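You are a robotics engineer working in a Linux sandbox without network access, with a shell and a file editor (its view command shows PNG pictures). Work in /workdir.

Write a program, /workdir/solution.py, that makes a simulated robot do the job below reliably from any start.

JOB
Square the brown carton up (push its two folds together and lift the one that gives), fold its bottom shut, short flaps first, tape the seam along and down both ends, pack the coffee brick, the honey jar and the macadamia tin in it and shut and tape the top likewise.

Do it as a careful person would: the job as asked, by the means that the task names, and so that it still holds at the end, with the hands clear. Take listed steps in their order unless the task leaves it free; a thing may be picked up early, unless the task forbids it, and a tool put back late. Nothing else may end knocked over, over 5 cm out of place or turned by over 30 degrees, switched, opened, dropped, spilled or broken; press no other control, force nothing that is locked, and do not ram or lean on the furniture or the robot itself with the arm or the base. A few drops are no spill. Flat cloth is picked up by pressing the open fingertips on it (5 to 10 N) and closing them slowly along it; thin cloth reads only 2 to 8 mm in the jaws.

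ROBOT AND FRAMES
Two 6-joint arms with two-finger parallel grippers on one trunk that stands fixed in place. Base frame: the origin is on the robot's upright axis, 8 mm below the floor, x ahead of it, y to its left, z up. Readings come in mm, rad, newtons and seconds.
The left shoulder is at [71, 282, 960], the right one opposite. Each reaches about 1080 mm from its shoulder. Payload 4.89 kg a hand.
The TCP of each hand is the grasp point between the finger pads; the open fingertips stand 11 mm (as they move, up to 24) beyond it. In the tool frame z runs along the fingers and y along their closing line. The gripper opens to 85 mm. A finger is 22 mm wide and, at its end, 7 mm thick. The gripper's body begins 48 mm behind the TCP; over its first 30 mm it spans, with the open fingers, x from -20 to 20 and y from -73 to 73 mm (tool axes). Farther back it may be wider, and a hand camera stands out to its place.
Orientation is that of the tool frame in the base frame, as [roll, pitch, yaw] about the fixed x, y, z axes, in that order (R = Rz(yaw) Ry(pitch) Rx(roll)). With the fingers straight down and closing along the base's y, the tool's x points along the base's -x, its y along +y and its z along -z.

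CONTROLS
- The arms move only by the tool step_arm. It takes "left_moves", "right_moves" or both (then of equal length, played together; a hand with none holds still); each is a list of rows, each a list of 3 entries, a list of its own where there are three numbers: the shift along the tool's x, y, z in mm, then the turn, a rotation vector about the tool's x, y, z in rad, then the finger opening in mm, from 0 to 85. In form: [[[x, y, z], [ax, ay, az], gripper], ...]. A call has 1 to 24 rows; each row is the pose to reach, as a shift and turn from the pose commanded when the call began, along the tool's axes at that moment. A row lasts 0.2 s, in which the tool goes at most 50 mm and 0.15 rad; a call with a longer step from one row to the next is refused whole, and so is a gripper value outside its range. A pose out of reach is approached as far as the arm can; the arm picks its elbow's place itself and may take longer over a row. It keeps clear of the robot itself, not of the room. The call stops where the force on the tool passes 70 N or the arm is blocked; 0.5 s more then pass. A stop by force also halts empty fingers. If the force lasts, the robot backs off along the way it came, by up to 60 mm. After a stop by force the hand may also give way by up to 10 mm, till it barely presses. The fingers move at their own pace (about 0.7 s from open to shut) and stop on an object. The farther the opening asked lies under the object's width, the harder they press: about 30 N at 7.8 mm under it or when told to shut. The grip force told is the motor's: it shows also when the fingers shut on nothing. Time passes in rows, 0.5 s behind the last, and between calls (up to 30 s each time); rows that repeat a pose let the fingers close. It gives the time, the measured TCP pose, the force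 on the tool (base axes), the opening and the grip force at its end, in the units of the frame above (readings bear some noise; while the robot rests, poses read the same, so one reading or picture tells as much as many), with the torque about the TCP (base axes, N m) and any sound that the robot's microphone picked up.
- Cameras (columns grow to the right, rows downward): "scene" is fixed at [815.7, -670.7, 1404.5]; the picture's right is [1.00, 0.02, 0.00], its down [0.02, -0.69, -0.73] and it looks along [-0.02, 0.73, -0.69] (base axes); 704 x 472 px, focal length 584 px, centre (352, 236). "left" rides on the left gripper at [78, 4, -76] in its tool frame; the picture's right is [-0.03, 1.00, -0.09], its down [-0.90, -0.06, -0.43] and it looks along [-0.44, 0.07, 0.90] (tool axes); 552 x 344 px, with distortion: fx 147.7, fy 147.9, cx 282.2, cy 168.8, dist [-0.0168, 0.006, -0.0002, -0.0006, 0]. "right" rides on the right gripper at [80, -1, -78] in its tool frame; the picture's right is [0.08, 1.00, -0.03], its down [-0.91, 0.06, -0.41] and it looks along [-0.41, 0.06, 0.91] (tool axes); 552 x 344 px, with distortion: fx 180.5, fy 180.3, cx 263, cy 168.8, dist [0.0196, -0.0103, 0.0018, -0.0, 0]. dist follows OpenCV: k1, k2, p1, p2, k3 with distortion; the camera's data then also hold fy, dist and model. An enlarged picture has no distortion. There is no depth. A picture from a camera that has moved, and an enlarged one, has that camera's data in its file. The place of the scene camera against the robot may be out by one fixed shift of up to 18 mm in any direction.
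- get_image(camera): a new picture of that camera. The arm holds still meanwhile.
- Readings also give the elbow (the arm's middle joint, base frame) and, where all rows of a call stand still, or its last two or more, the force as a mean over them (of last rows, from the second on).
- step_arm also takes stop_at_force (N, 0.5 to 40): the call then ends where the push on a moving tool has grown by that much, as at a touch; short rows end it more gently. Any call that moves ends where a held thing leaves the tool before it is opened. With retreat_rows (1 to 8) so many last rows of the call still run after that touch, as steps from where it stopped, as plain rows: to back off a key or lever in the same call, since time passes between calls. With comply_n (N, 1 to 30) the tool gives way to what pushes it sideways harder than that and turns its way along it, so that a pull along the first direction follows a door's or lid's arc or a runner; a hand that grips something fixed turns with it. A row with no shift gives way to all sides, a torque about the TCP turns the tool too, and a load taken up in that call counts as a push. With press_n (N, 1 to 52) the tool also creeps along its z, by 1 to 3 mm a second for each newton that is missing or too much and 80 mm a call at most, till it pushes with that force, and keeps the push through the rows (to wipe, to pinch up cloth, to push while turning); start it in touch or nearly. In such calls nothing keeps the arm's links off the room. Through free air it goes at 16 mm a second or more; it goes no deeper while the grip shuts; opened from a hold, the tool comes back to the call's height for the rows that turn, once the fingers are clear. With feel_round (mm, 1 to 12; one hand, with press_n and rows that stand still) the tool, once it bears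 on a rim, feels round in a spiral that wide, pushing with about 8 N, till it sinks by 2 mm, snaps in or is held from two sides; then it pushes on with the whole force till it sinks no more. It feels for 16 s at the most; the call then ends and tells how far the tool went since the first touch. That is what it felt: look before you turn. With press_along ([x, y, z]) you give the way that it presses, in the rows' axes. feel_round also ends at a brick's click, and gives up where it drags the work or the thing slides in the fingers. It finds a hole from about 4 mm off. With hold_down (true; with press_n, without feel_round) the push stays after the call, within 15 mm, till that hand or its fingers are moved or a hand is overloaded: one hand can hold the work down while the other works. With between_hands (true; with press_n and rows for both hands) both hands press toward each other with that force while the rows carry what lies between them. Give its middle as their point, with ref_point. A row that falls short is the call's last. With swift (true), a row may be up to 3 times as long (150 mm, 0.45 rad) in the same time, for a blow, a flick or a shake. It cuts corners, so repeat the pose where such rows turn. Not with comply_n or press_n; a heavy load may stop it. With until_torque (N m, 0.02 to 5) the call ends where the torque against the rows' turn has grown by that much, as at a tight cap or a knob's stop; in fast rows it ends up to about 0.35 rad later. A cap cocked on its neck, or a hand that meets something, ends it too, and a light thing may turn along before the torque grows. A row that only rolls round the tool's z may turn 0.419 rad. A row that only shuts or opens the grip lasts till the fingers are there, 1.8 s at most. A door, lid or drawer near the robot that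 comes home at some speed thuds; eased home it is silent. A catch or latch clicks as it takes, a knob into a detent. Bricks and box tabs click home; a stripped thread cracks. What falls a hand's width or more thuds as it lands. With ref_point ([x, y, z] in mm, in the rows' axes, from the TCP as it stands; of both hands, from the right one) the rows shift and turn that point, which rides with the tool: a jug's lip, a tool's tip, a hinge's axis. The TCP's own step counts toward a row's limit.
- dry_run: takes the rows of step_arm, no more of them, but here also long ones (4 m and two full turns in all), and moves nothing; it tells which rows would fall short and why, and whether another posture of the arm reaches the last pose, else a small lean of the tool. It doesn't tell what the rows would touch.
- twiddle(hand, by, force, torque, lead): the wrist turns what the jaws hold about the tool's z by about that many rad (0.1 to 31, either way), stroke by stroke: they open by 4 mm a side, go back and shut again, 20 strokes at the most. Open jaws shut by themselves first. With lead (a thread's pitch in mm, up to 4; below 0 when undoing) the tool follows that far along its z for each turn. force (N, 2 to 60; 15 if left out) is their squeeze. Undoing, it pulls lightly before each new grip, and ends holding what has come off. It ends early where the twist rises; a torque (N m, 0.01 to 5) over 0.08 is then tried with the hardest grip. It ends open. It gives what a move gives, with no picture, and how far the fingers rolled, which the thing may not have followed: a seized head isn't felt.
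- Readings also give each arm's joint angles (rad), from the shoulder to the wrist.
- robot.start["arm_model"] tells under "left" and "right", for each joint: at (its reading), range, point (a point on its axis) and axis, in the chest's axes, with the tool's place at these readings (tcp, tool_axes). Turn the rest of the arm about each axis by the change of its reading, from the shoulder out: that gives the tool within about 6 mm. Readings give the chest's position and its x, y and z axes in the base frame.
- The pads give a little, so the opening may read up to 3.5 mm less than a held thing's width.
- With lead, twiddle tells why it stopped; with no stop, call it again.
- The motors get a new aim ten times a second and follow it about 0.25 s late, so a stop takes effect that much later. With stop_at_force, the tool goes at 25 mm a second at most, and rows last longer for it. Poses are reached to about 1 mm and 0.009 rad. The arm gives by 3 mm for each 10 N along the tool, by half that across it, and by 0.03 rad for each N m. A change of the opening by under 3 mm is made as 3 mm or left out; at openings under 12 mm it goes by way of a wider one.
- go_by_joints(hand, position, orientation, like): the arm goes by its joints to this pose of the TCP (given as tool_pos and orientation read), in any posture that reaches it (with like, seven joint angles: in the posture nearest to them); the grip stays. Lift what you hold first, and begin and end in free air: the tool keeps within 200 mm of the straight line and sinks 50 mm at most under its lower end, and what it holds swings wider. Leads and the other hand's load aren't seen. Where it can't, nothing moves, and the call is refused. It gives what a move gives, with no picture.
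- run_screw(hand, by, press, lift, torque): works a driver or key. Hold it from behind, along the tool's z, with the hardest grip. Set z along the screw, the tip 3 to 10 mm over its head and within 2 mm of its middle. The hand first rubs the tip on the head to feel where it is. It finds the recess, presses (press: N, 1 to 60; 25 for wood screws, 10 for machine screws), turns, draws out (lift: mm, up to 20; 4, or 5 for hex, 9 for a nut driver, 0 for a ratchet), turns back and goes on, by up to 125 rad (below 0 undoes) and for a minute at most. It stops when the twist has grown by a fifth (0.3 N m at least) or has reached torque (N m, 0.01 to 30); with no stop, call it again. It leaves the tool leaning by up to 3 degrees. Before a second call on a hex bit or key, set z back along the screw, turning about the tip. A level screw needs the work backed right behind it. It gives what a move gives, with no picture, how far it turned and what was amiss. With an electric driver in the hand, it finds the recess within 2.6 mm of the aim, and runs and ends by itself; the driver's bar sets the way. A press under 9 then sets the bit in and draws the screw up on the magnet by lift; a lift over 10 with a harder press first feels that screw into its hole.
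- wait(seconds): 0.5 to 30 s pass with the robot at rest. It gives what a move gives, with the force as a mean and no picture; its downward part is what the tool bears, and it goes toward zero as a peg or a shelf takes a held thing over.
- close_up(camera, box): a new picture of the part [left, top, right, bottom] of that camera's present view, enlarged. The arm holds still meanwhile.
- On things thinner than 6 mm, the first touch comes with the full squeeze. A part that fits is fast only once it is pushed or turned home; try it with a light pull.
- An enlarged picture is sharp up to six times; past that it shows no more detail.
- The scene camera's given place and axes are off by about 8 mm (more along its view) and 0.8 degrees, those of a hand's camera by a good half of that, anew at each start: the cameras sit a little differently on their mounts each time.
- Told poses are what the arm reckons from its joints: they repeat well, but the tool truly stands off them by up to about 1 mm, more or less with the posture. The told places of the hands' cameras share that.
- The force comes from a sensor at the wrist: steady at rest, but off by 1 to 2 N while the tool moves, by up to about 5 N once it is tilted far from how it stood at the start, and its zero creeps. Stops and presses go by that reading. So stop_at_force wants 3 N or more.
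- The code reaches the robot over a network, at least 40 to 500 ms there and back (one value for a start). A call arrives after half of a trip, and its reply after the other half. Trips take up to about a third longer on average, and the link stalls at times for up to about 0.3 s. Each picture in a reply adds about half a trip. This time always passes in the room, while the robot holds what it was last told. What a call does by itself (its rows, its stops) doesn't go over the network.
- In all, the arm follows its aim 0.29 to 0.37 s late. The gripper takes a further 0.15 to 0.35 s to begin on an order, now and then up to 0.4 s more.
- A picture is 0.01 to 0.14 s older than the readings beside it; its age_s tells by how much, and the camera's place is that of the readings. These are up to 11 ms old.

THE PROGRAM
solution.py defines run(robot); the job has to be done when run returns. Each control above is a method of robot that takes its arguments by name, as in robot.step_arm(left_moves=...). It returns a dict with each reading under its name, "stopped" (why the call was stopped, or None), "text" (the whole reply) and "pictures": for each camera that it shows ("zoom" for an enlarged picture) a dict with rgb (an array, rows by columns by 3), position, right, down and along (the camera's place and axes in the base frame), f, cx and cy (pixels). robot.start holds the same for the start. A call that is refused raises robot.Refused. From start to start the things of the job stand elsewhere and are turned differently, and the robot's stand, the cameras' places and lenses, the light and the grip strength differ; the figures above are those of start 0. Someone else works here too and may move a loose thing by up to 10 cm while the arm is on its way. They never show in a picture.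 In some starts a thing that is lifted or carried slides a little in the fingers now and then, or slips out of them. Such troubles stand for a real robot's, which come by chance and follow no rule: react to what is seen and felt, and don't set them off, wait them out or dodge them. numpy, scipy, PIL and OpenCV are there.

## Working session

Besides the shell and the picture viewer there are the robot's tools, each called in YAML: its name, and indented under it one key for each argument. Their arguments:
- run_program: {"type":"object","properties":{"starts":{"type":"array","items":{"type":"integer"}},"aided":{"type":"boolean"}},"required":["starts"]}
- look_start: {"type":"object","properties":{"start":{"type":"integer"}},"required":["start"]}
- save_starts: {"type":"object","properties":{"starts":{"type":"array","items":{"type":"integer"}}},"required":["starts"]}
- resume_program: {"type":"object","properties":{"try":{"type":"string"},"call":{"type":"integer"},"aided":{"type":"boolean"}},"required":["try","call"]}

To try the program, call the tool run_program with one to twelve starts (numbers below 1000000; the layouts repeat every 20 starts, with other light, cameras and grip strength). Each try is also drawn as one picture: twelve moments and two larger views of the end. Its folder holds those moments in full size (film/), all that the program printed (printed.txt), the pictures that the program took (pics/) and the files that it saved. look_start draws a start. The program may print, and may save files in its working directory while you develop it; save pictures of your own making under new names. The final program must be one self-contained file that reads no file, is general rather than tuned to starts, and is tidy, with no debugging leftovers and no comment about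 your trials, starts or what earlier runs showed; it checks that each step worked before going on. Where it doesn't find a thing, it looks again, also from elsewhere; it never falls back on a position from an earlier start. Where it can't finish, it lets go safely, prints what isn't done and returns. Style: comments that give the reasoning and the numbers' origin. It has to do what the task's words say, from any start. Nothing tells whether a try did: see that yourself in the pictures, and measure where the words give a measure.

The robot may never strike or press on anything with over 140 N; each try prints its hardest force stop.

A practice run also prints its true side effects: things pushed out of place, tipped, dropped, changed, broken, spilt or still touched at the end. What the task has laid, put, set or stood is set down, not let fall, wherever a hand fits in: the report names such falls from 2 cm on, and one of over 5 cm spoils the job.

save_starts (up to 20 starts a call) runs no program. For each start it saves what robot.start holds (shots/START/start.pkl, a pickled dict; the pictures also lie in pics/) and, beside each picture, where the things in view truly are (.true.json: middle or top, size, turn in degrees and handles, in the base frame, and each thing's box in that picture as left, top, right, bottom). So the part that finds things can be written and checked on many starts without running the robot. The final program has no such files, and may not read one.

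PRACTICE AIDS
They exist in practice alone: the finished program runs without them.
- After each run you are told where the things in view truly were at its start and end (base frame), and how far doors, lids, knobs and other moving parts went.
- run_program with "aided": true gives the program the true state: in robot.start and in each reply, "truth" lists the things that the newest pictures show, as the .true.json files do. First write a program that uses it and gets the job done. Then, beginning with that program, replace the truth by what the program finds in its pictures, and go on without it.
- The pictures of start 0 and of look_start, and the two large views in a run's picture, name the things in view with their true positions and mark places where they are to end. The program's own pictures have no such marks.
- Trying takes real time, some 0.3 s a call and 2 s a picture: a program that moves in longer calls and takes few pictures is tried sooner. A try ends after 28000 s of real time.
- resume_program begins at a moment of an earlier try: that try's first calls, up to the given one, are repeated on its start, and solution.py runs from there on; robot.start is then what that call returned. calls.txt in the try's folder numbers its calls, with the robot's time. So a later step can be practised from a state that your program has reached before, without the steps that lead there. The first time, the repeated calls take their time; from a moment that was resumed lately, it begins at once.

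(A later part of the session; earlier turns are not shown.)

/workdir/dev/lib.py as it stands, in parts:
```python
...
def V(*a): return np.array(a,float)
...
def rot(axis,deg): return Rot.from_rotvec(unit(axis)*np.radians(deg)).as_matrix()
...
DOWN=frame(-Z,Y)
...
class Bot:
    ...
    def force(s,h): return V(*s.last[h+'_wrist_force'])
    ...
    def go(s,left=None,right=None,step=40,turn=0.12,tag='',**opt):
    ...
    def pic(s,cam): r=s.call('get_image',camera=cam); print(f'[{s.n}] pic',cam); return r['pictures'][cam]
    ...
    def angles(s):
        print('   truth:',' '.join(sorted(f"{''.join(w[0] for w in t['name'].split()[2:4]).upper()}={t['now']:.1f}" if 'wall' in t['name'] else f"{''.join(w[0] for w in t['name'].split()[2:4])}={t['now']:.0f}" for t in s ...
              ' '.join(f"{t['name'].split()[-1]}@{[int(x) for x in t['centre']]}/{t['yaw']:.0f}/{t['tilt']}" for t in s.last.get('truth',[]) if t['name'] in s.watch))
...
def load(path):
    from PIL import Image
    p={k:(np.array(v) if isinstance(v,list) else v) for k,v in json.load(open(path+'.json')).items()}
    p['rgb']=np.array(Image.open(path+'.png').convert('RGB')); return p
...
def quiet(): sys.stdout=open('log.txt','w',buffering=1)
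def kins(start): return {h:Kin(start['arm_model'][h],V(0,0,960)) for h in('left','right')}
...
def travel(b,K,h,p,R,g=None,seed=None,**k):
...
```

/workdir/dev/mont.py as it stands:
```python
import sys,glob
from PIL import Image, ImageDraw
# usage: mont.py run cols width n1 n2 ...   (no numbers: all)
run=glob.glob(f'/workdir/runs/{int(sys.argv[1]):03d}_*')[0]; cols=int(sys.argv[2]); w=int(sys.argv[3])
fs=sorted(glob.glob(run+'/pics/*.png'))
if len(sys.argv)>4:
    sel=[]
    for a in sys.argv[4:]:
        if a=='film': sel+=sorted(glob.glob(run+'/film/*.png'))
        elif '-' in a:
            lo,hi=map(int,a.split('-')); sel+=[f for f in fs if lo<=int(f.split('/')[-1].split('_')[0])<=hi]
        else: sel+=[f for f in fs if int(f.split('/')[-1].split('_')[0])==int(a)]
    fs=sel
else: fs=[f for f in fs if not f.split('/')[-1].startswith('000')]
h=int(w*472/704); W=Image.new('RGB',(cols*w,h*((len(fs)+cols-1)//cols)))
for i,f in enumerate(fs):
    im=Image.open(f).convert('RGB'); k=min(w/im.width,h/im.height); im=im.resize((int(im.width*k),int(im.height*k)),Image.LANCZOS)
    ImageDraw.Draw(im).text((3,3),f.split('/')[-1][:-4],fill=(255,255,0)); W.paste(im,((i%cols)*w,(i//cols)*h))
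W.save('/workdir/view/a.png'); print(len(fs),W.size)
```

View /workdir/view/a.png

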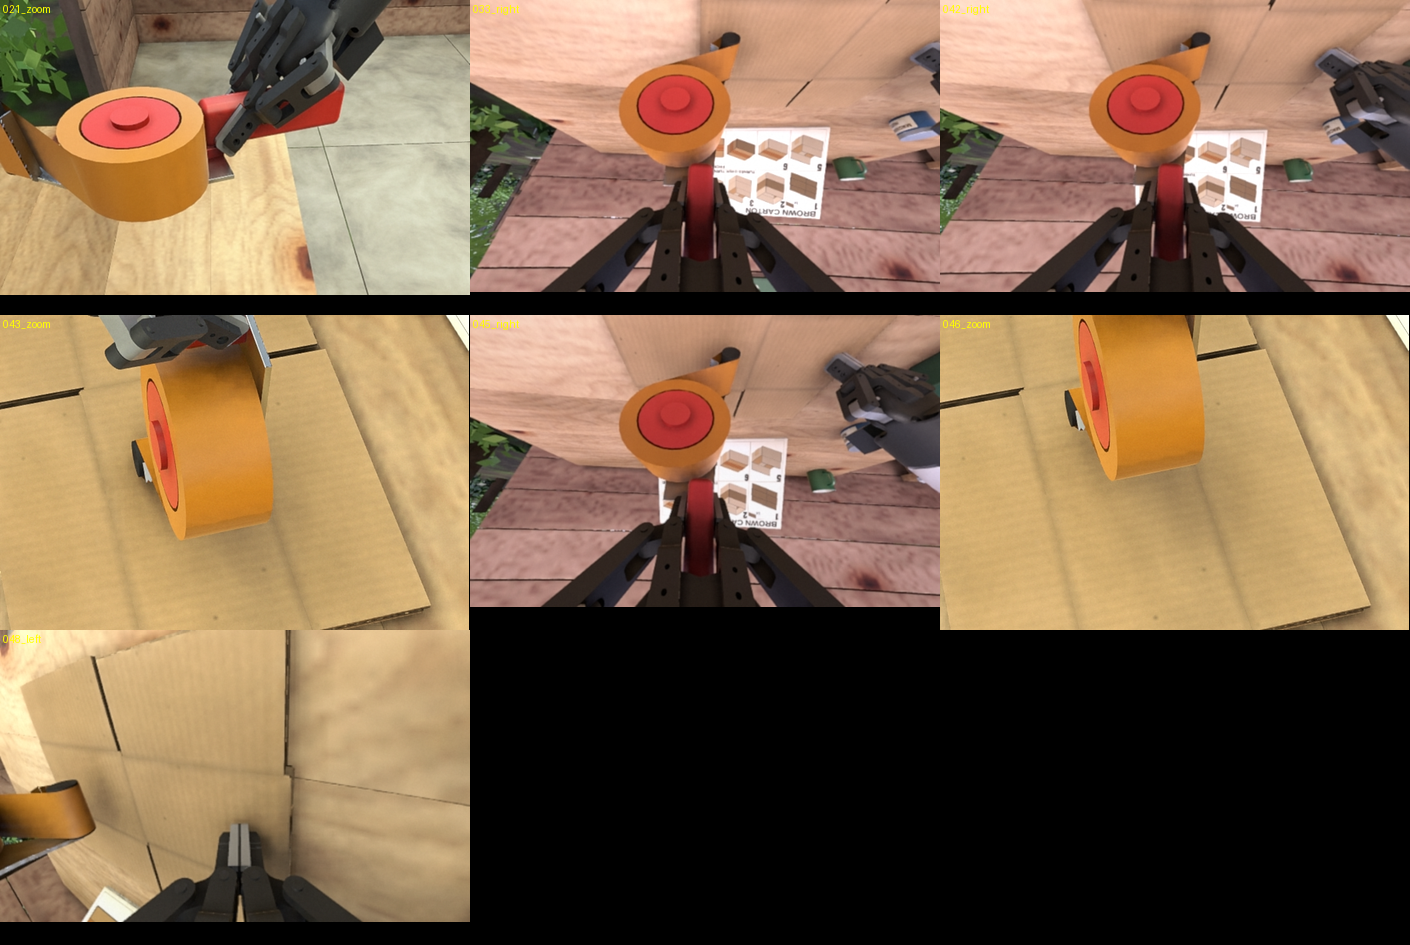

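```bash
cd /workdir
cat > solution.py <<'E'
import sys; sys.path.insert(0,'/workdir/dev')
from lib import *
def run(robot):
    quiet()
    b=Bot(robot); b.watch=['red tape gun']; zt=732; K=kins(pickle.load(open('/workdir/shots/11/start.pkl','rb'))); b.g['right']=0
    b.go(right=[(None,)])
    u=rot(Z,-87)@X; v=np.cross(Z,u); O=V(839,-120,zt); P=lambda a,bb,h: O+a*u+bb*v+h*Z
    grip=V(-52,-20,0); H=rot(Y,-45)@rot(Z,180)@DOWN
    def gun(roller,psi):
        x=-v*np.sin(np.radians(psi))-Z*np.cos(np.radians(psi)); z=u; Rg=np.column_stack([x,np.cross(z,x),z])
        return roller-Rg@(V(141.5,-50.5,0)-grip),Rg@H,0
    RL=rot(X,-35)@DOWN
    b.go(left=[(P(-250,-50,220),RL,85)])
    travel(b,K['right'],'right',*gun(P(-30,15,100),0)); b.angles()
    for psi,dz in((0,2),(0,6),(30,3),(-35,3)):
        b.go(right=[gun(P(-30,15,60),psi),gun(P(-30,15,40),psi)],step=25,turn=0.1)
        b.go(right=[gun(P(-30,15,10),psi)],step=3,stop_at_force=4)
        b.go(right=[(b.cmd['right'][0]-dz*Z,)])
        for k in range(2):
            b.go(right=[(b.cmd['right'][0]-28*v,)],step=5); b.angles()
        b.go(right=[(b.cmd['right'][0]+35*Z,)],step=5); b.angles()
        b.pic('left')
E
```

```text
(no output)
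```

resume_program:
  try: "013_start11"
  call: 16
  aided: true

```text
start 11: the program crashed; ended at 66 s after 19 calls; force stops 0; side effects: farm gun is still touched; picture: runs/015_start11/film.png
truly, at the start (base frame, mm): brown carton middle [839.0, -120.0, 734.0], turned -87.0 degrees; coffee brick middle [837.0, 145.0, 757.0], turned 69.0 degrees; brown carton inside top [794.0, -122.0, 811.0], turned -87.0 degrees; honey jar middle [736.0, 98.0, 765.0], turned -69.0 degrees; macadamia tin middle [984.0, 182.0, 761.0], turned 29.0 degrees; brown carton back bottom flap middle [758.0, -274.0, 743.0], turned to 0.0 degrees (shut 90.0, open 0.0); brown carton right bottom flap middle [764.0, -304.0, 737.0], turned to -0.0 degrees (shut 90.0, open 0.0); brown carton back wall middle [847.0, -270.0, 743.0], turned to 178.0 degrees (shut 90.0, open 0.0); brown carton front bottom flap middle [750.0, -125.0, 734.0], turned to 0.0 degrees (shut 90.0, open 0.0); brown carton right wall middle [848.0, -300.0, 737.0], turned to 2.0 degrees (shut 90.0, open 0.0); brown carton left bottom flap middle [753.0, -94.0, 740.0], turned to 0.0 degrees (shut 90.0, open 0.0); brown carton left wall middle [837.0, -90.0, 740.0], turned to 2.0 degrees (shut 90.0, open 0.0); brown carton right top flap middle [933.0, -295.0, 737.0], turned to -0.0 degrees (shut 90.0, open 0.0); brown carton back top flap middle [936.0, -265.0, 743.0], turned to 0.0 degrees (shut 90.0, open 0.0)
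truly, at the end (base frame, mm): brown carton middle [839.0, -120.0, 734.0], turned -87.0 degrees; coffee brick middle [837.0, 145.0, 757.0], turned 69.0 degrees; brown carton inside top [794.0, -122.0, 811.0], turned -87.0 degrees; honey jar middle [736.0, 98.0, 765.0], turned -69.0 degrees; macadamia tin middle [984.0, 182.0, 761.0], turned 29.0 degrees; red tape gun middle [900.0, -81.0, 907.0], turned 169.0 degrees; brown carton left top flap middle [922.0, -86.0, 740.0], turned to 0.0 degrees (shut 90.0, open 0.0); brown carton left wall middle [837.0, -90.0, 740.0], turned to 2.0 degrees (shut 90.0, open 0.0); brown carton front top flap middle [928.0, -115.0, 734.0], turned to 0.0 degrees (shut 90.0, open 0.0); brown carton left bottom flap middle [753.0, -95.0, 740.0], turned to 0.0 degrees (shut 90.0, open 0.0); brown carton front bottom flap middle [750.0, -125.0, 734.0], turned to 0.0 degrees (shut 90.0, open 0.0); brown carton back top flap middle [936.0, -265.0, 743.0], turned to 0.0 degrees (shut 90.0, open 0.0); brown carton back wall middle [847.0, -270.0, 743.0], turned to 178.0 degrees (shut 90.0, open 0.0); carton leaflet middle [1166.0, -155.0, 865.0], turned -82.0 degrees; brown carton right top flap middle [933.0, -295.0, 737.0], turned to -0.0 degrees (shut 90.0, open 0.0); brown carton right wall middle [848.0, -300.0, 737.0], turned to 2.0 degrees (shut 90.0, open 0.0)
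truly, parts that move: brown carton back bottom flap turns from 90 (shut) to 0 (open) degrees: 0 at the start, 0 to 0 on the way, 0 at the end; brown carton right bottom flap turns from 90 (shut) to 0 (open) degrees: -0 at the start, -0 to -0 on the way, -0 at the end; brown carton back wall turns from 90 (shut) to 0 (open) degrees: 178 at the start, 178 to 178 on the way, 178 at the end; brown carton front bottom flap turns from 90 (shut) to 0 (open) degrees: 0 at the start, 0 to 0 on the way, 0 at the end; brown carton right wall turns from 90 (shut) to 0 (open) degrees: 2 at the start, 2 to 2 on the way, 2 at the end; brown carton left bottom flap turns from 90 (shut) to 0 (open) degrees: 0 at the start, 0 to 0 on the way, 0 at the end; brown carton left wall turns from 90 (shut) to 0 (open) degrees: 2 at the start, 2 to 2 on the way, 2 at the end; brown carton right top flap turns from 90 (shut) to 0 (open) degrees: -0 at the start, -0 to -0 on the way, -0 at the end
Traceback (most recent call last):
  File "solution.py", line 16, in run
    b.go(right=[gun(P(-30,15,60),psi),gun(P(-30,15,40),psi)],step=25,turn=0.1)
    ~~~~^^^^^^^^^^^^^^^^^^^^^^^^^^^^^^^^^^^^^^^^^^^^^^^^^^^^^^^^^^^^^^^^^^^^^^
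  File "/workdir/dev/lib.py", line 74, in go
    if 'out of reach' in r['text']: raise RuntimeError(r['text'][-400:])
                                    ^^^^^^^^^^^^^^^^^^^^^^^^^^^^^^^^^^^^
RuntimeError: ngles: [0.035, 1.299, 0.0, 0.07, 1.11, 0.792, -1.6]
right_elbow: [469.0, -399.1, 1074.9]
right hand out of reach, approached as far as the arm can: row 4 (row 4: joint 3 at its end (1 is at the shoulder); short by 17.0 mm and 0.052 rad)
right joints allow a turn about the tool's z of: [4.538, -1.396]
chest position: [0.0, -0.1, 959.9]
chest axes: [[1.0, 0.0, 0.0], [0.0, 1.0, 0.0], [0.0, 0.0, 1.0]]
```

```bash
cd /workdir; cat runs/015*/log.txt | grep -v zoom | sed 's/truth:.*gun@/gun@/; s/STOP.*/STOP/'; python3 dev/mont.py 15 3 470
```

```text
[1] t=27.6  |R p=[ 759.8 -420.1  960.1] e=[0. 0. 0.] a=0.000 F=[-2.1 -1.1 -4.1] g=21.9/21.5
[2] t=31.2  |L p=[775.6 127.7 952.3] e=[-0.4  0.7  0.3] a=0.002 F=[0.3 0.3 0.4] g=85.2/0.0
travel right [  1.9  54.2  37.2  90.3  45.  -91.6]
[3] t=36.9  |R p=[ 828.5 -234.5  996.6] e=[ 0.   0.1 -0. ] a=0.008 F=[ 0.1 -0.4 -4.2] g=21.9/21.7
[4] t=41.5  |R p=[ 883.   -88.  1026.1] e=[ 0.1 -0.3  0.6] a=0.007 F=[ 2.4  0.1 -5. ] g=21.9/22.5
   gun@[900, -81, 974]/90/94
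[5] t=43.0  |R p=[882.9 -87.7 965.8] e=[ 0.  -0.   0.3] a=0.008 F=[ 1.9  0.4 -4.1] g=21.9/21.4
[6] t=45.4  |R p=[882.9 -87.7 948.2] e=[ 0.  -0.  12.7] a=0.008 F=[ 2.2  0.7 -1.9] g=21.9/21.8 STOP
[7] t=46.5  |R p=[882.9 -87.7 948.2] e=[0. 0. 2.] a=0.001 F=[2.9 0.7 2.3] g=21.9/22.2
[8] t=48.5  |R p=[855.3 -90.1 948.3] e=[ 0.4 -0.9  2.1] a=0.001 F=[3.4 1.6 2.2] g=21.9/22.1
   gun@[872, -82, 896]/91/94
[9] t=50.5  |R p=[827.5 -91.7 948.4] e=[ 0.5 -1.1  2.2] a=0.001 F=[3.1 1.1 2.9] g=21.9/21.6
   gun@[844, -84, 896]/91/94
[10] t=52.8  |R p=[826.8 -90.7 980.7] e=[-0.2 -0.1 -0.5] a=0.002 F=[ 2.2  0.9 -5.6] g=21.9/21.6
   gun@[844, -83, 929]/91/94
[11] pic left
[12] t=54.7  |R p=[883.6 -87.6 965.3] e=[ 0.7  0.1 -0.2] a=0.004 F=[ 1.8  1.5 -5.1] g=21.9/22.1
[13] t=57.0  |R p=[883.2 -87.2 948.4] e=[ 0.3  0.5 12.9] a=0.003 F=[ 2.9  1.3 -2.9] g=21.9/21.7 STOP
[14] t=58.1  |R p=[883.3 -88.4 948.1] e=[ 0.1 -1.2  5.7] a=0.004 F=[3.1 0.9 6.7] g=21.9/22.0
[15] t=60.1  |R p=[856.  -89.9 948.2] e=[ 0.8 -1.2  5.8] a=0.009 F=[3.3 1.1 7.1] g=21.9/21.8
   gun@[873, -82, 896]/90/94
[16] t=62.2  |R p=[828.  -91.3 948.1] e=[ 0.7 -1.2  5.7] a=0.008 F=[4.  0.8 7.4] g=21.9/21.9
   gun@[845, -84, 896]/91/94
[17] t=64.4  |R p=[827. -91. 977.] e=[-0.3 -0.9 -0.4] a=0.001 F=[ 1.6  1.3 -5.1] g=21.9/21.6
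   gun@[844, -84, 925]/93/94
[18] pic left
[19] t=66.4  |R p=[895.4 -87.1 961.7] e=[-80.   -4.3  37.4] a=0.287 F=[ 3.2  0.9 -4.9] g=21.9/22.0 TXT right hand out of reach, approached as far as the arm can: row 4 (row 4: joint 3 at its end (1 is at the shoulder); short by 17.0 mm and 0.052 rad)
3 (1410, 315)
```

View /workdir/view/a.png

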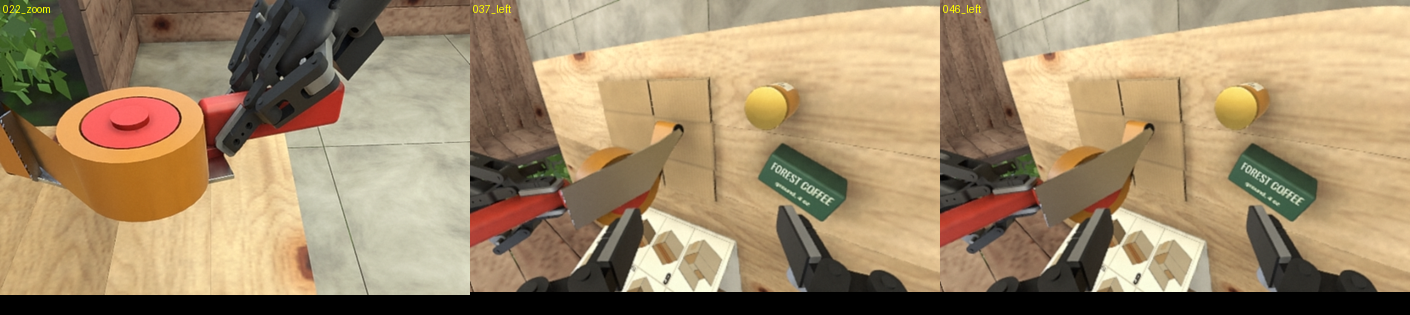

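```bash
cd /workdir
cat > solution.py <<'E'
import sys; sys.path.insert(0,'/workdir/dev')
from lib import *
def run(robot):
    quiet()
    b=Bot(robot); u=rot(Z,-87)@X; v=np.cross(Z,u); b.g={'left':60,'right':60}; zt=732; b.verbose=False
    K=kins(pickle.load(open('/workdir/shots/11/start.pkl','rb')))
    Rc=np.column_stack([v,-u,Z]); RL=rot(Z,-90)@Rc@DOWN; RR=rot(Z,90)@Rc@DOWN
    A=V(838,-115,zt)-105*u
    def th(): return [t['now'] for t in b.last['truth'] if t['name'].endswith(('left wall','right wall'))][0]
    def cen(): return [t for t in b.last['truth'] if t['name']=='brown carton'][0]
    def rep(s): print(s,'th',th(),'FL',b.force('left'),'FR',b.force('right'),cen()['centre'],cen()['yaw'],cen()['tilt'])
    def right(A,t):
        t=np.radians(t); s=150 if t<np.pi/2 else 138
        return A+(210+s*np.cos(t)+3*np.sin(t)+11)*u+(138*np.sin(t)+3+19)*Z,RR,60
    def left(A,lean):
        R=rot(v,lean)@RL; return A-2*u+(2+22*np.sin(np.radians(lean)))*Z+R@V(11,0,-19),R,60
    print(left(A,25)[1])
    for t,s,l in((65,15,8),(75,40,18),(90,75,27)):
        b.go(left=[left(A+s*u,l)],right=[right(A+s*u,t)],step=10); rep(t)
    A=A+75*u
    for t in(75,60,50,40,30,20):
        b.go(right=[right(A,t)],step=10); rep(t)
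    RP=rot(u,35)@Rc@DOWN; print(RP)
    A=V(*cen()['centre'][:2],zt)-105*u
    pin=A+115*u-113*v+RP@V(-11,0,-19)
    p,R=b.cmd['left']
    b.go(left=[(p-20*u+10*Z,),(p-40*u+180*Z,),(pin-60*v+200*Z,RP,60),(pin-50*v+8*Z,),(pin+8*Z,)])
    b.go(left=[(pin-10*Z,)],step=3,stop_at_force=6); b.go(left=[(b.cmd['left'][0]-6*Z,)]); rep('pin'); b.pic('scene'); b.pic('left')
    t0=20
    for top in(105,120,135,150):
        for t in list(range(t0+15,top,15))+[top]:
            b.go(right=[right(A,(t0+t)/2),right(A,t)],step=15); rep(t); t0=t
        for t in range(top-15,30,-15):
            b.go(right=[right(A,(t0+t)/2),right(A,t)],step=15); rep(t); t0=t
            if th()>t+6: break
    b.pic('scene')
E
sed -i 's/R=rot(v,lean)@RL/R=rot(v,-lean)@RL/; s/RP=rot(u,35)@Rc@DOWN/RP=rot(u,35)@Rc@DOWN/' solution.py; python3 -c "
import sys; sys.path.insert(0,'dev')
from lib import *
u=-Y;v=X;print((rot(v,-25)@rot(Z,-90)@DOWN),rot(u,35)@DOWN)"
```

```text
[[-0.   1.   0. ]
 [ 0.9  0.  -0.4]
 [-0.4 -0.  -0.9]] [[-0.8  0.   0.6]
 [ 0.   1.   0. ]
 [-0.6  0.  -0.8]]
```

resume_program:
  try: "010_start11"
  call: 39
  aided: true

```text
start 11: the program ran to its end; ended at 134 s after 50 calls; force stops 0; side effects: farm carton front bottom is still touched; picture: runs/016_start11/film.png
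truly, at the start (base frame, mm): brown carton middle [839.0, -120.0, 734.0], turned -87.0 degrees; coffee brick middle [837.0, 145.0, 757.0], turned 69.0 degrees; brown carton inside top [794.0, -122.0, 811.0], turned -87.0 degrees; honey jar middle [736.0, 98.0, 765.0], turned -69.0 degrees; macadamia tin middle [984.0, 182.0, 761.0], turned 29.0 degrees; brown carton back bottom flap middle [758.0, -274.0, 743.0], turned to 0.0 degrees (shut 90.0, open 0.0); brown carton right bottom flap middle [764.0, -304.0, 737.0], turned to -0.0 degrees (shut 90.0, open 0.0); brown carton back wall middle [847.0, -270.0, 743.0], turned to 178.0 degrees (shut 90.0, open 0.0); brown carton front bottom flap middle [750.0, -125.0, 734.0], turned to 0.0 degrees (shut 90.0, open 0.0); brown carton right wall middle [848.0, -300.0, 737.0], turned to 2.0 degrees (shut 90.0, open 0.0); brown carton left bottom flap middle [753.0, -94.0, 740.0], turned to 0.0 degrees (shut 90.0, open 0.0); brown carton left wall middle [837.0, -90.0, 740.0], turned to 2.0 degrees (shut 90.0, open 0.0); brown carton right top flap middle [933.0, -295.0, 737.0], turned to -0.0 degrees (shut 90.0, open 0.0); brown carton back top flap middle [936.0, -265.0, 743.0], turned to 0.0 degrees (shut 90.0, open 0.0)
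truly, at the end (base frame, mm): brown carton middle [852.0, -163.0, 734.0], turned -81.0 degrees; coffee brick middle [837.0, 145.0, 757.0], turned 69.0 degrees; brown carton inside top [808.0, -170.0, 811.0], turned -81.0 degrees; macadamia tin middle [984.0, 182.0, 761.0], turned 29.0 degrees; brown carton front bottom flap middle [764.0, -177.0, 734.0], turned to -0.0 degrees (shut 90.0, open 0.0); brown carton right wall middle [869.0, -271.0, 811.0], turned to 87.9 degrees (shut 90.0, open 0.0); brown carton right bottom flap middle [785.0, -285.0, 811.0], turned to -1.1 degrees (shut 90.0, open 0.0); brown carton back bottom flap middle [765.0, -182.0, 885.0], turned to 3.4 degrees (shut 90.0, open 0.0); brown carton left bottom flap middle [751.0, -73.0, 811.0], turned to -0.6 degrees (shut 90.0, open 0.0); brown carton right top flap middle [953.0, -257.0, 811.0], turned to -0.0 degrees (shut 90.0, open 0.0); brown carton back wall middle [852.0, -168.0, 888.0], turned to 92.1 degrees (shut 90.0, open 0.0); brown carton left wall middle [835.0, -60.0, 811.0], turned to 87.9 degrees (shut 90.0, open 0.0); brown carton back top flap middle [940.0, -154.0, 888.0], turned to 0.0 degrees (shut 90.0, open 0.0); brown carton front top flap middle [939.0, -149.0, 734.0], turned to 0.1 degrees (shut 90.0, open 0.0); red tape gun middle [920.0, -537.0, 761.0], turned 17.0 degrees; brown carton left top flap middle [919.0, -46.0, 811.0], turned to 0.0 degrees (shut 90.0, open 0.0)
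truly, parts that move: brown carton back bottom flap turns from 90 (shut) to 0 (open) degrees: 0 at the start, 0 to 12.4 on the way, 3.4 at the end; brown carton right bottom flap turns from 90 (shut) to 0 (open) degrees: -0 at the start, -3 to -0 on the way, -1.1 at the end; brown carton back wall turns from 90 (shut) to 0 (open) degrees: 178 at the start, 45 to 178 on the way, 92.1 at the end; brown carton front bottom flap turns from 90 (shut) to 0 (open) degrees: 0 at the start, 0 to 1.4 on the way, -0 at the end; brown carton right wall turns from 90 (shut) to 0 (open) degrees: 2 at the start, 2 to 135 on the way, 87.9 at the end; brown carton left bottom flap turns from 90 (shut) to 0 (open) degrees: 0 at the start, -0.6 to 0 on the way, -0.6 at the end; brown carton left wall turns from 90 (shut) to 0 (open) degrees: 2 at the start, 2 to 135 on the way, 87.9 at the end; brown carton right top flap turns from 90 (shut) to 0 (open) degrees: -0 at the start, -0 to -0 on the way, -0 at the end
```

```bash
cd /workdir; cat runs/016*/log.txt | tail -n +4; python3 dev/mont.py 16 3 470
```

```text
65 th 66.7 FL [ 0.4  3.8 -1.4] FR [ 0.3 -2.6  1.5] [838.0, -131.0, 736.0] -87.0 1
75 th 77.7 FL [-0.2  2.9 -1.4] FR [ 0.6 -1.8  0. ] [840.0, -155.0, 738.0] -87.0 2
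90 th 93.4 FL [-0.3  1.8 -1.1] FR [ 0.2 -2.3 -0.4] [842.0, -190.0, 741.0] -87.0 3
75 th 77.7 FL [ 0.   1.4 -0.7] FR [ 0.  -0.7 -0.3] [842.0, -190.0, 741.0] -87.0 3
60 th 62.3 FL [-0.3  0.6 -0.7] FR [ 0.6 -0.1 -0.1] [841.0, -189.0, 741.0] -87.0 2
50 th 52.8 FL [-0.3  0.7 -0.4] FR [ 0.3  0.1 -0.2] [842.0, -189.0, 739.0] -87.0 3
40 th 42.7 FL [-0.1  0.6 -0.2] FR [ 0.5 -0.2 -0.1] [842.0, -189.0, 738.0] -87.0 2
30 th 34.5 FL [0.  0.6 0.1] FR [ 0.5 -0.1  0.9] [841.0, -189.0, 738.0] -87.0 2
20 th 34.5 FL [-0.3  0.8  0.1] FR [0.5 0.8 0.4] [841.0, -189.0, 738.0] -87.0 2
[[-0.8 -0.1  0.6]
 [-0.   1.   0. ]
 [-0.6 -0.  -0.8]]
pin th 33.8 FL [0.1 2.  9.2] FR [0.5 0.7 0.4] [846.0, -189.0, 734.0] -88.0 0
[14] pic scene
[15] pic left
35 th 36.6 FL [0.1 1.5 9. ] FR [-0.3 -0.5 -0.1] [846.0, -189.0, 734.0] -88.0 0
50 th 50.8 FL [0.2 2.2 9. ] FR [ 1.4 -2.8  0.7] [846.0, -189.0, 734.0] -88.0 0
65 th 63.3 FL [-1.6  3.6  9.5] FR [ 4.  -6.   1.2] [846.0, -186.0, 735.0] -87.0 1
80 th 79.1 FL [0.3 1.8 9.3] FR [ 1.  -1.7  0.5] [847.0, -185.0, 735.0] -87.0 1
95 th 93.7 FL [0.9 2.  9.4] FR [ 1.1 -1.8  1.2] [847.0, -185.0, 734.0] -87.0 0
105 th 104.1 FL [0.9 1.6 9.3] FR [ 1.5 -1.7  1.3] [847.0, -185.0, 734.0] -87.0 0
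90 th 89.2 FL [0.5 2.3 9.6] FR [ 1.1 -0.3 -0.8] [847.0, -185.0, 734.0] -87.0 0
75 th 74.0 FL [0.6 2.2 9.5] FR [ 0.  -0.3  0.8] [847.0, -185.0, 734.0] -87.0 0
60 th 59.0 FL [0.5 2.7 9.7] FR [0.6 0.2 0. ] [847.0, -185.0, 734.0] -87.0 0
45 th 55.4 FL [0.9 2.2 9.4] FR [0.  0.  0.8] [847.0, -185.0, 734.0] -87.0 0
60 th 58.8 FL [0.9 1.9 9.2] FR [-0.2 -0.7  0. ] [847.0, -185.0, 734.0] -87.0 0
75 th 73.9 FL [1.  1.9 9.3] FR [ 1.4 -0.8 -0.4] [847.0, -185.0, 734.0] -87.0 0
90 th 89.1 FL [0.7 1.9 9.3] FR [ 0.7 -1.5  0.3] [847.0, -185.0, 734.0] -87.0 0
105 th 104.0 FL [0.9 1.6 9.5] FR [ 2.  -2.6  1.6] [847.0, -185.0, 734.0] -87.0 0
120 th 119.5 FL [0.9 2.  9.3] FR [ 0.8 -1.7 -0.6] [847.0, -185.0, 734.0] -87.0 0
105 th 104.3 FL [0.7 2.5 9.5] FR [1.3 0.1 0.2] [847.0, -185.0, 734.0] -87.0 0
90 th 89.3 FL [0.7 2.3 9.8] FR [-0.2 -0.1 -0.1] [847.0, -185.0, 734.0] -87.0 0
75 th 74.2 FL [0.8 2.1 9.7] FR [ 1.3  0.8 -0.1] [847.0, -185.0, 734.0] -87.0 0
60 th 59.3 FL [0.7 1.9 9.6] FR [0.7 0.6 0.3] [847.0, -185.0, 734.0] -87.0 0
45 th 59.2 FL [0.5 2.4 9.5] FR [1.4 0.5 0.3] [847.0, -185.0, 734.0] -87.0 0
60 th 59.2 FL [0.7 1.8 9.3] FR [ 0.7  0.3 -0.2] [847.0, -185.0, 734.0] -87.0 0
75 th 73.9 FL [0.8 2.  9.4] FR [ 1.3 -1.1 -0.1] [847.0, -185.0, 734.0] -87.0 0
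90 th 89.3 FL [0.8 1.6 9.5] FR [ 1.1 -0.7 -0.2] [847.0, -185.0, 734.0] -87.0 0
105 th 104.0 FL [0.5 2.  9.4] FR [ 1.5 -1.4  0.5] [847.0, -185.0, 734.0] -87.0 0
120 th 119.7 FL [0.8 2.  9.5] FR [ 0.5 -1.3 -0.7] [847.0, -185.0, 734.0] -87.0 0
135 th 135.0 FL [0.7 2.6 9.5] FR [ 0.1 -0.9  1.8] [847.0, -185.0, 734.0] -87.0 0
120 th 126.8 FL [0.2 2.6 9.3] FR [0.4 0.2 0.1] [847.0, -185.0, 734.0] -87.0 0
135 th 135.0 FL [0.7 2.4 9.2] FR [ 1.  -1.7  0.6] [847.0, -185.0, 734.0] -87.0 0
150 th 135.0 FL [3.  4.8 7.9] FR [ -0.3 -16.3  28.4] [852.0, -163.0, 734.0] -81.0 0
135 th 132.2 FL [0.6 2.5 1.5] FR [ 1.4 -0.1  0.6] [852.0, -163.0, 734.0] -81.0 0
120 th 113.0 FL [0.9 2.3 1.3] FR [0.1 0.1 0. ] [852.0, -163.0, 734.0] -81.0 0
105 th 97.5 FL [0.6 1.8 1.7] FR [ 0.6  0.2 -0.4] [852.0, -163.0, 734.0] -81.0 0
90 th 87.9 FL [0.4 1.7 1.7] FR [1.6 0.7 0.1] [852.0, -163.0, 734.0] -81.0 0
75 th 87.9 FL [0.5 1.8 1.4] FR [ 1.  -0.2  0.1] [852.0, -163.0, 734.0] -81.0 0
[50] pic scene
3 (1410, 315)
```

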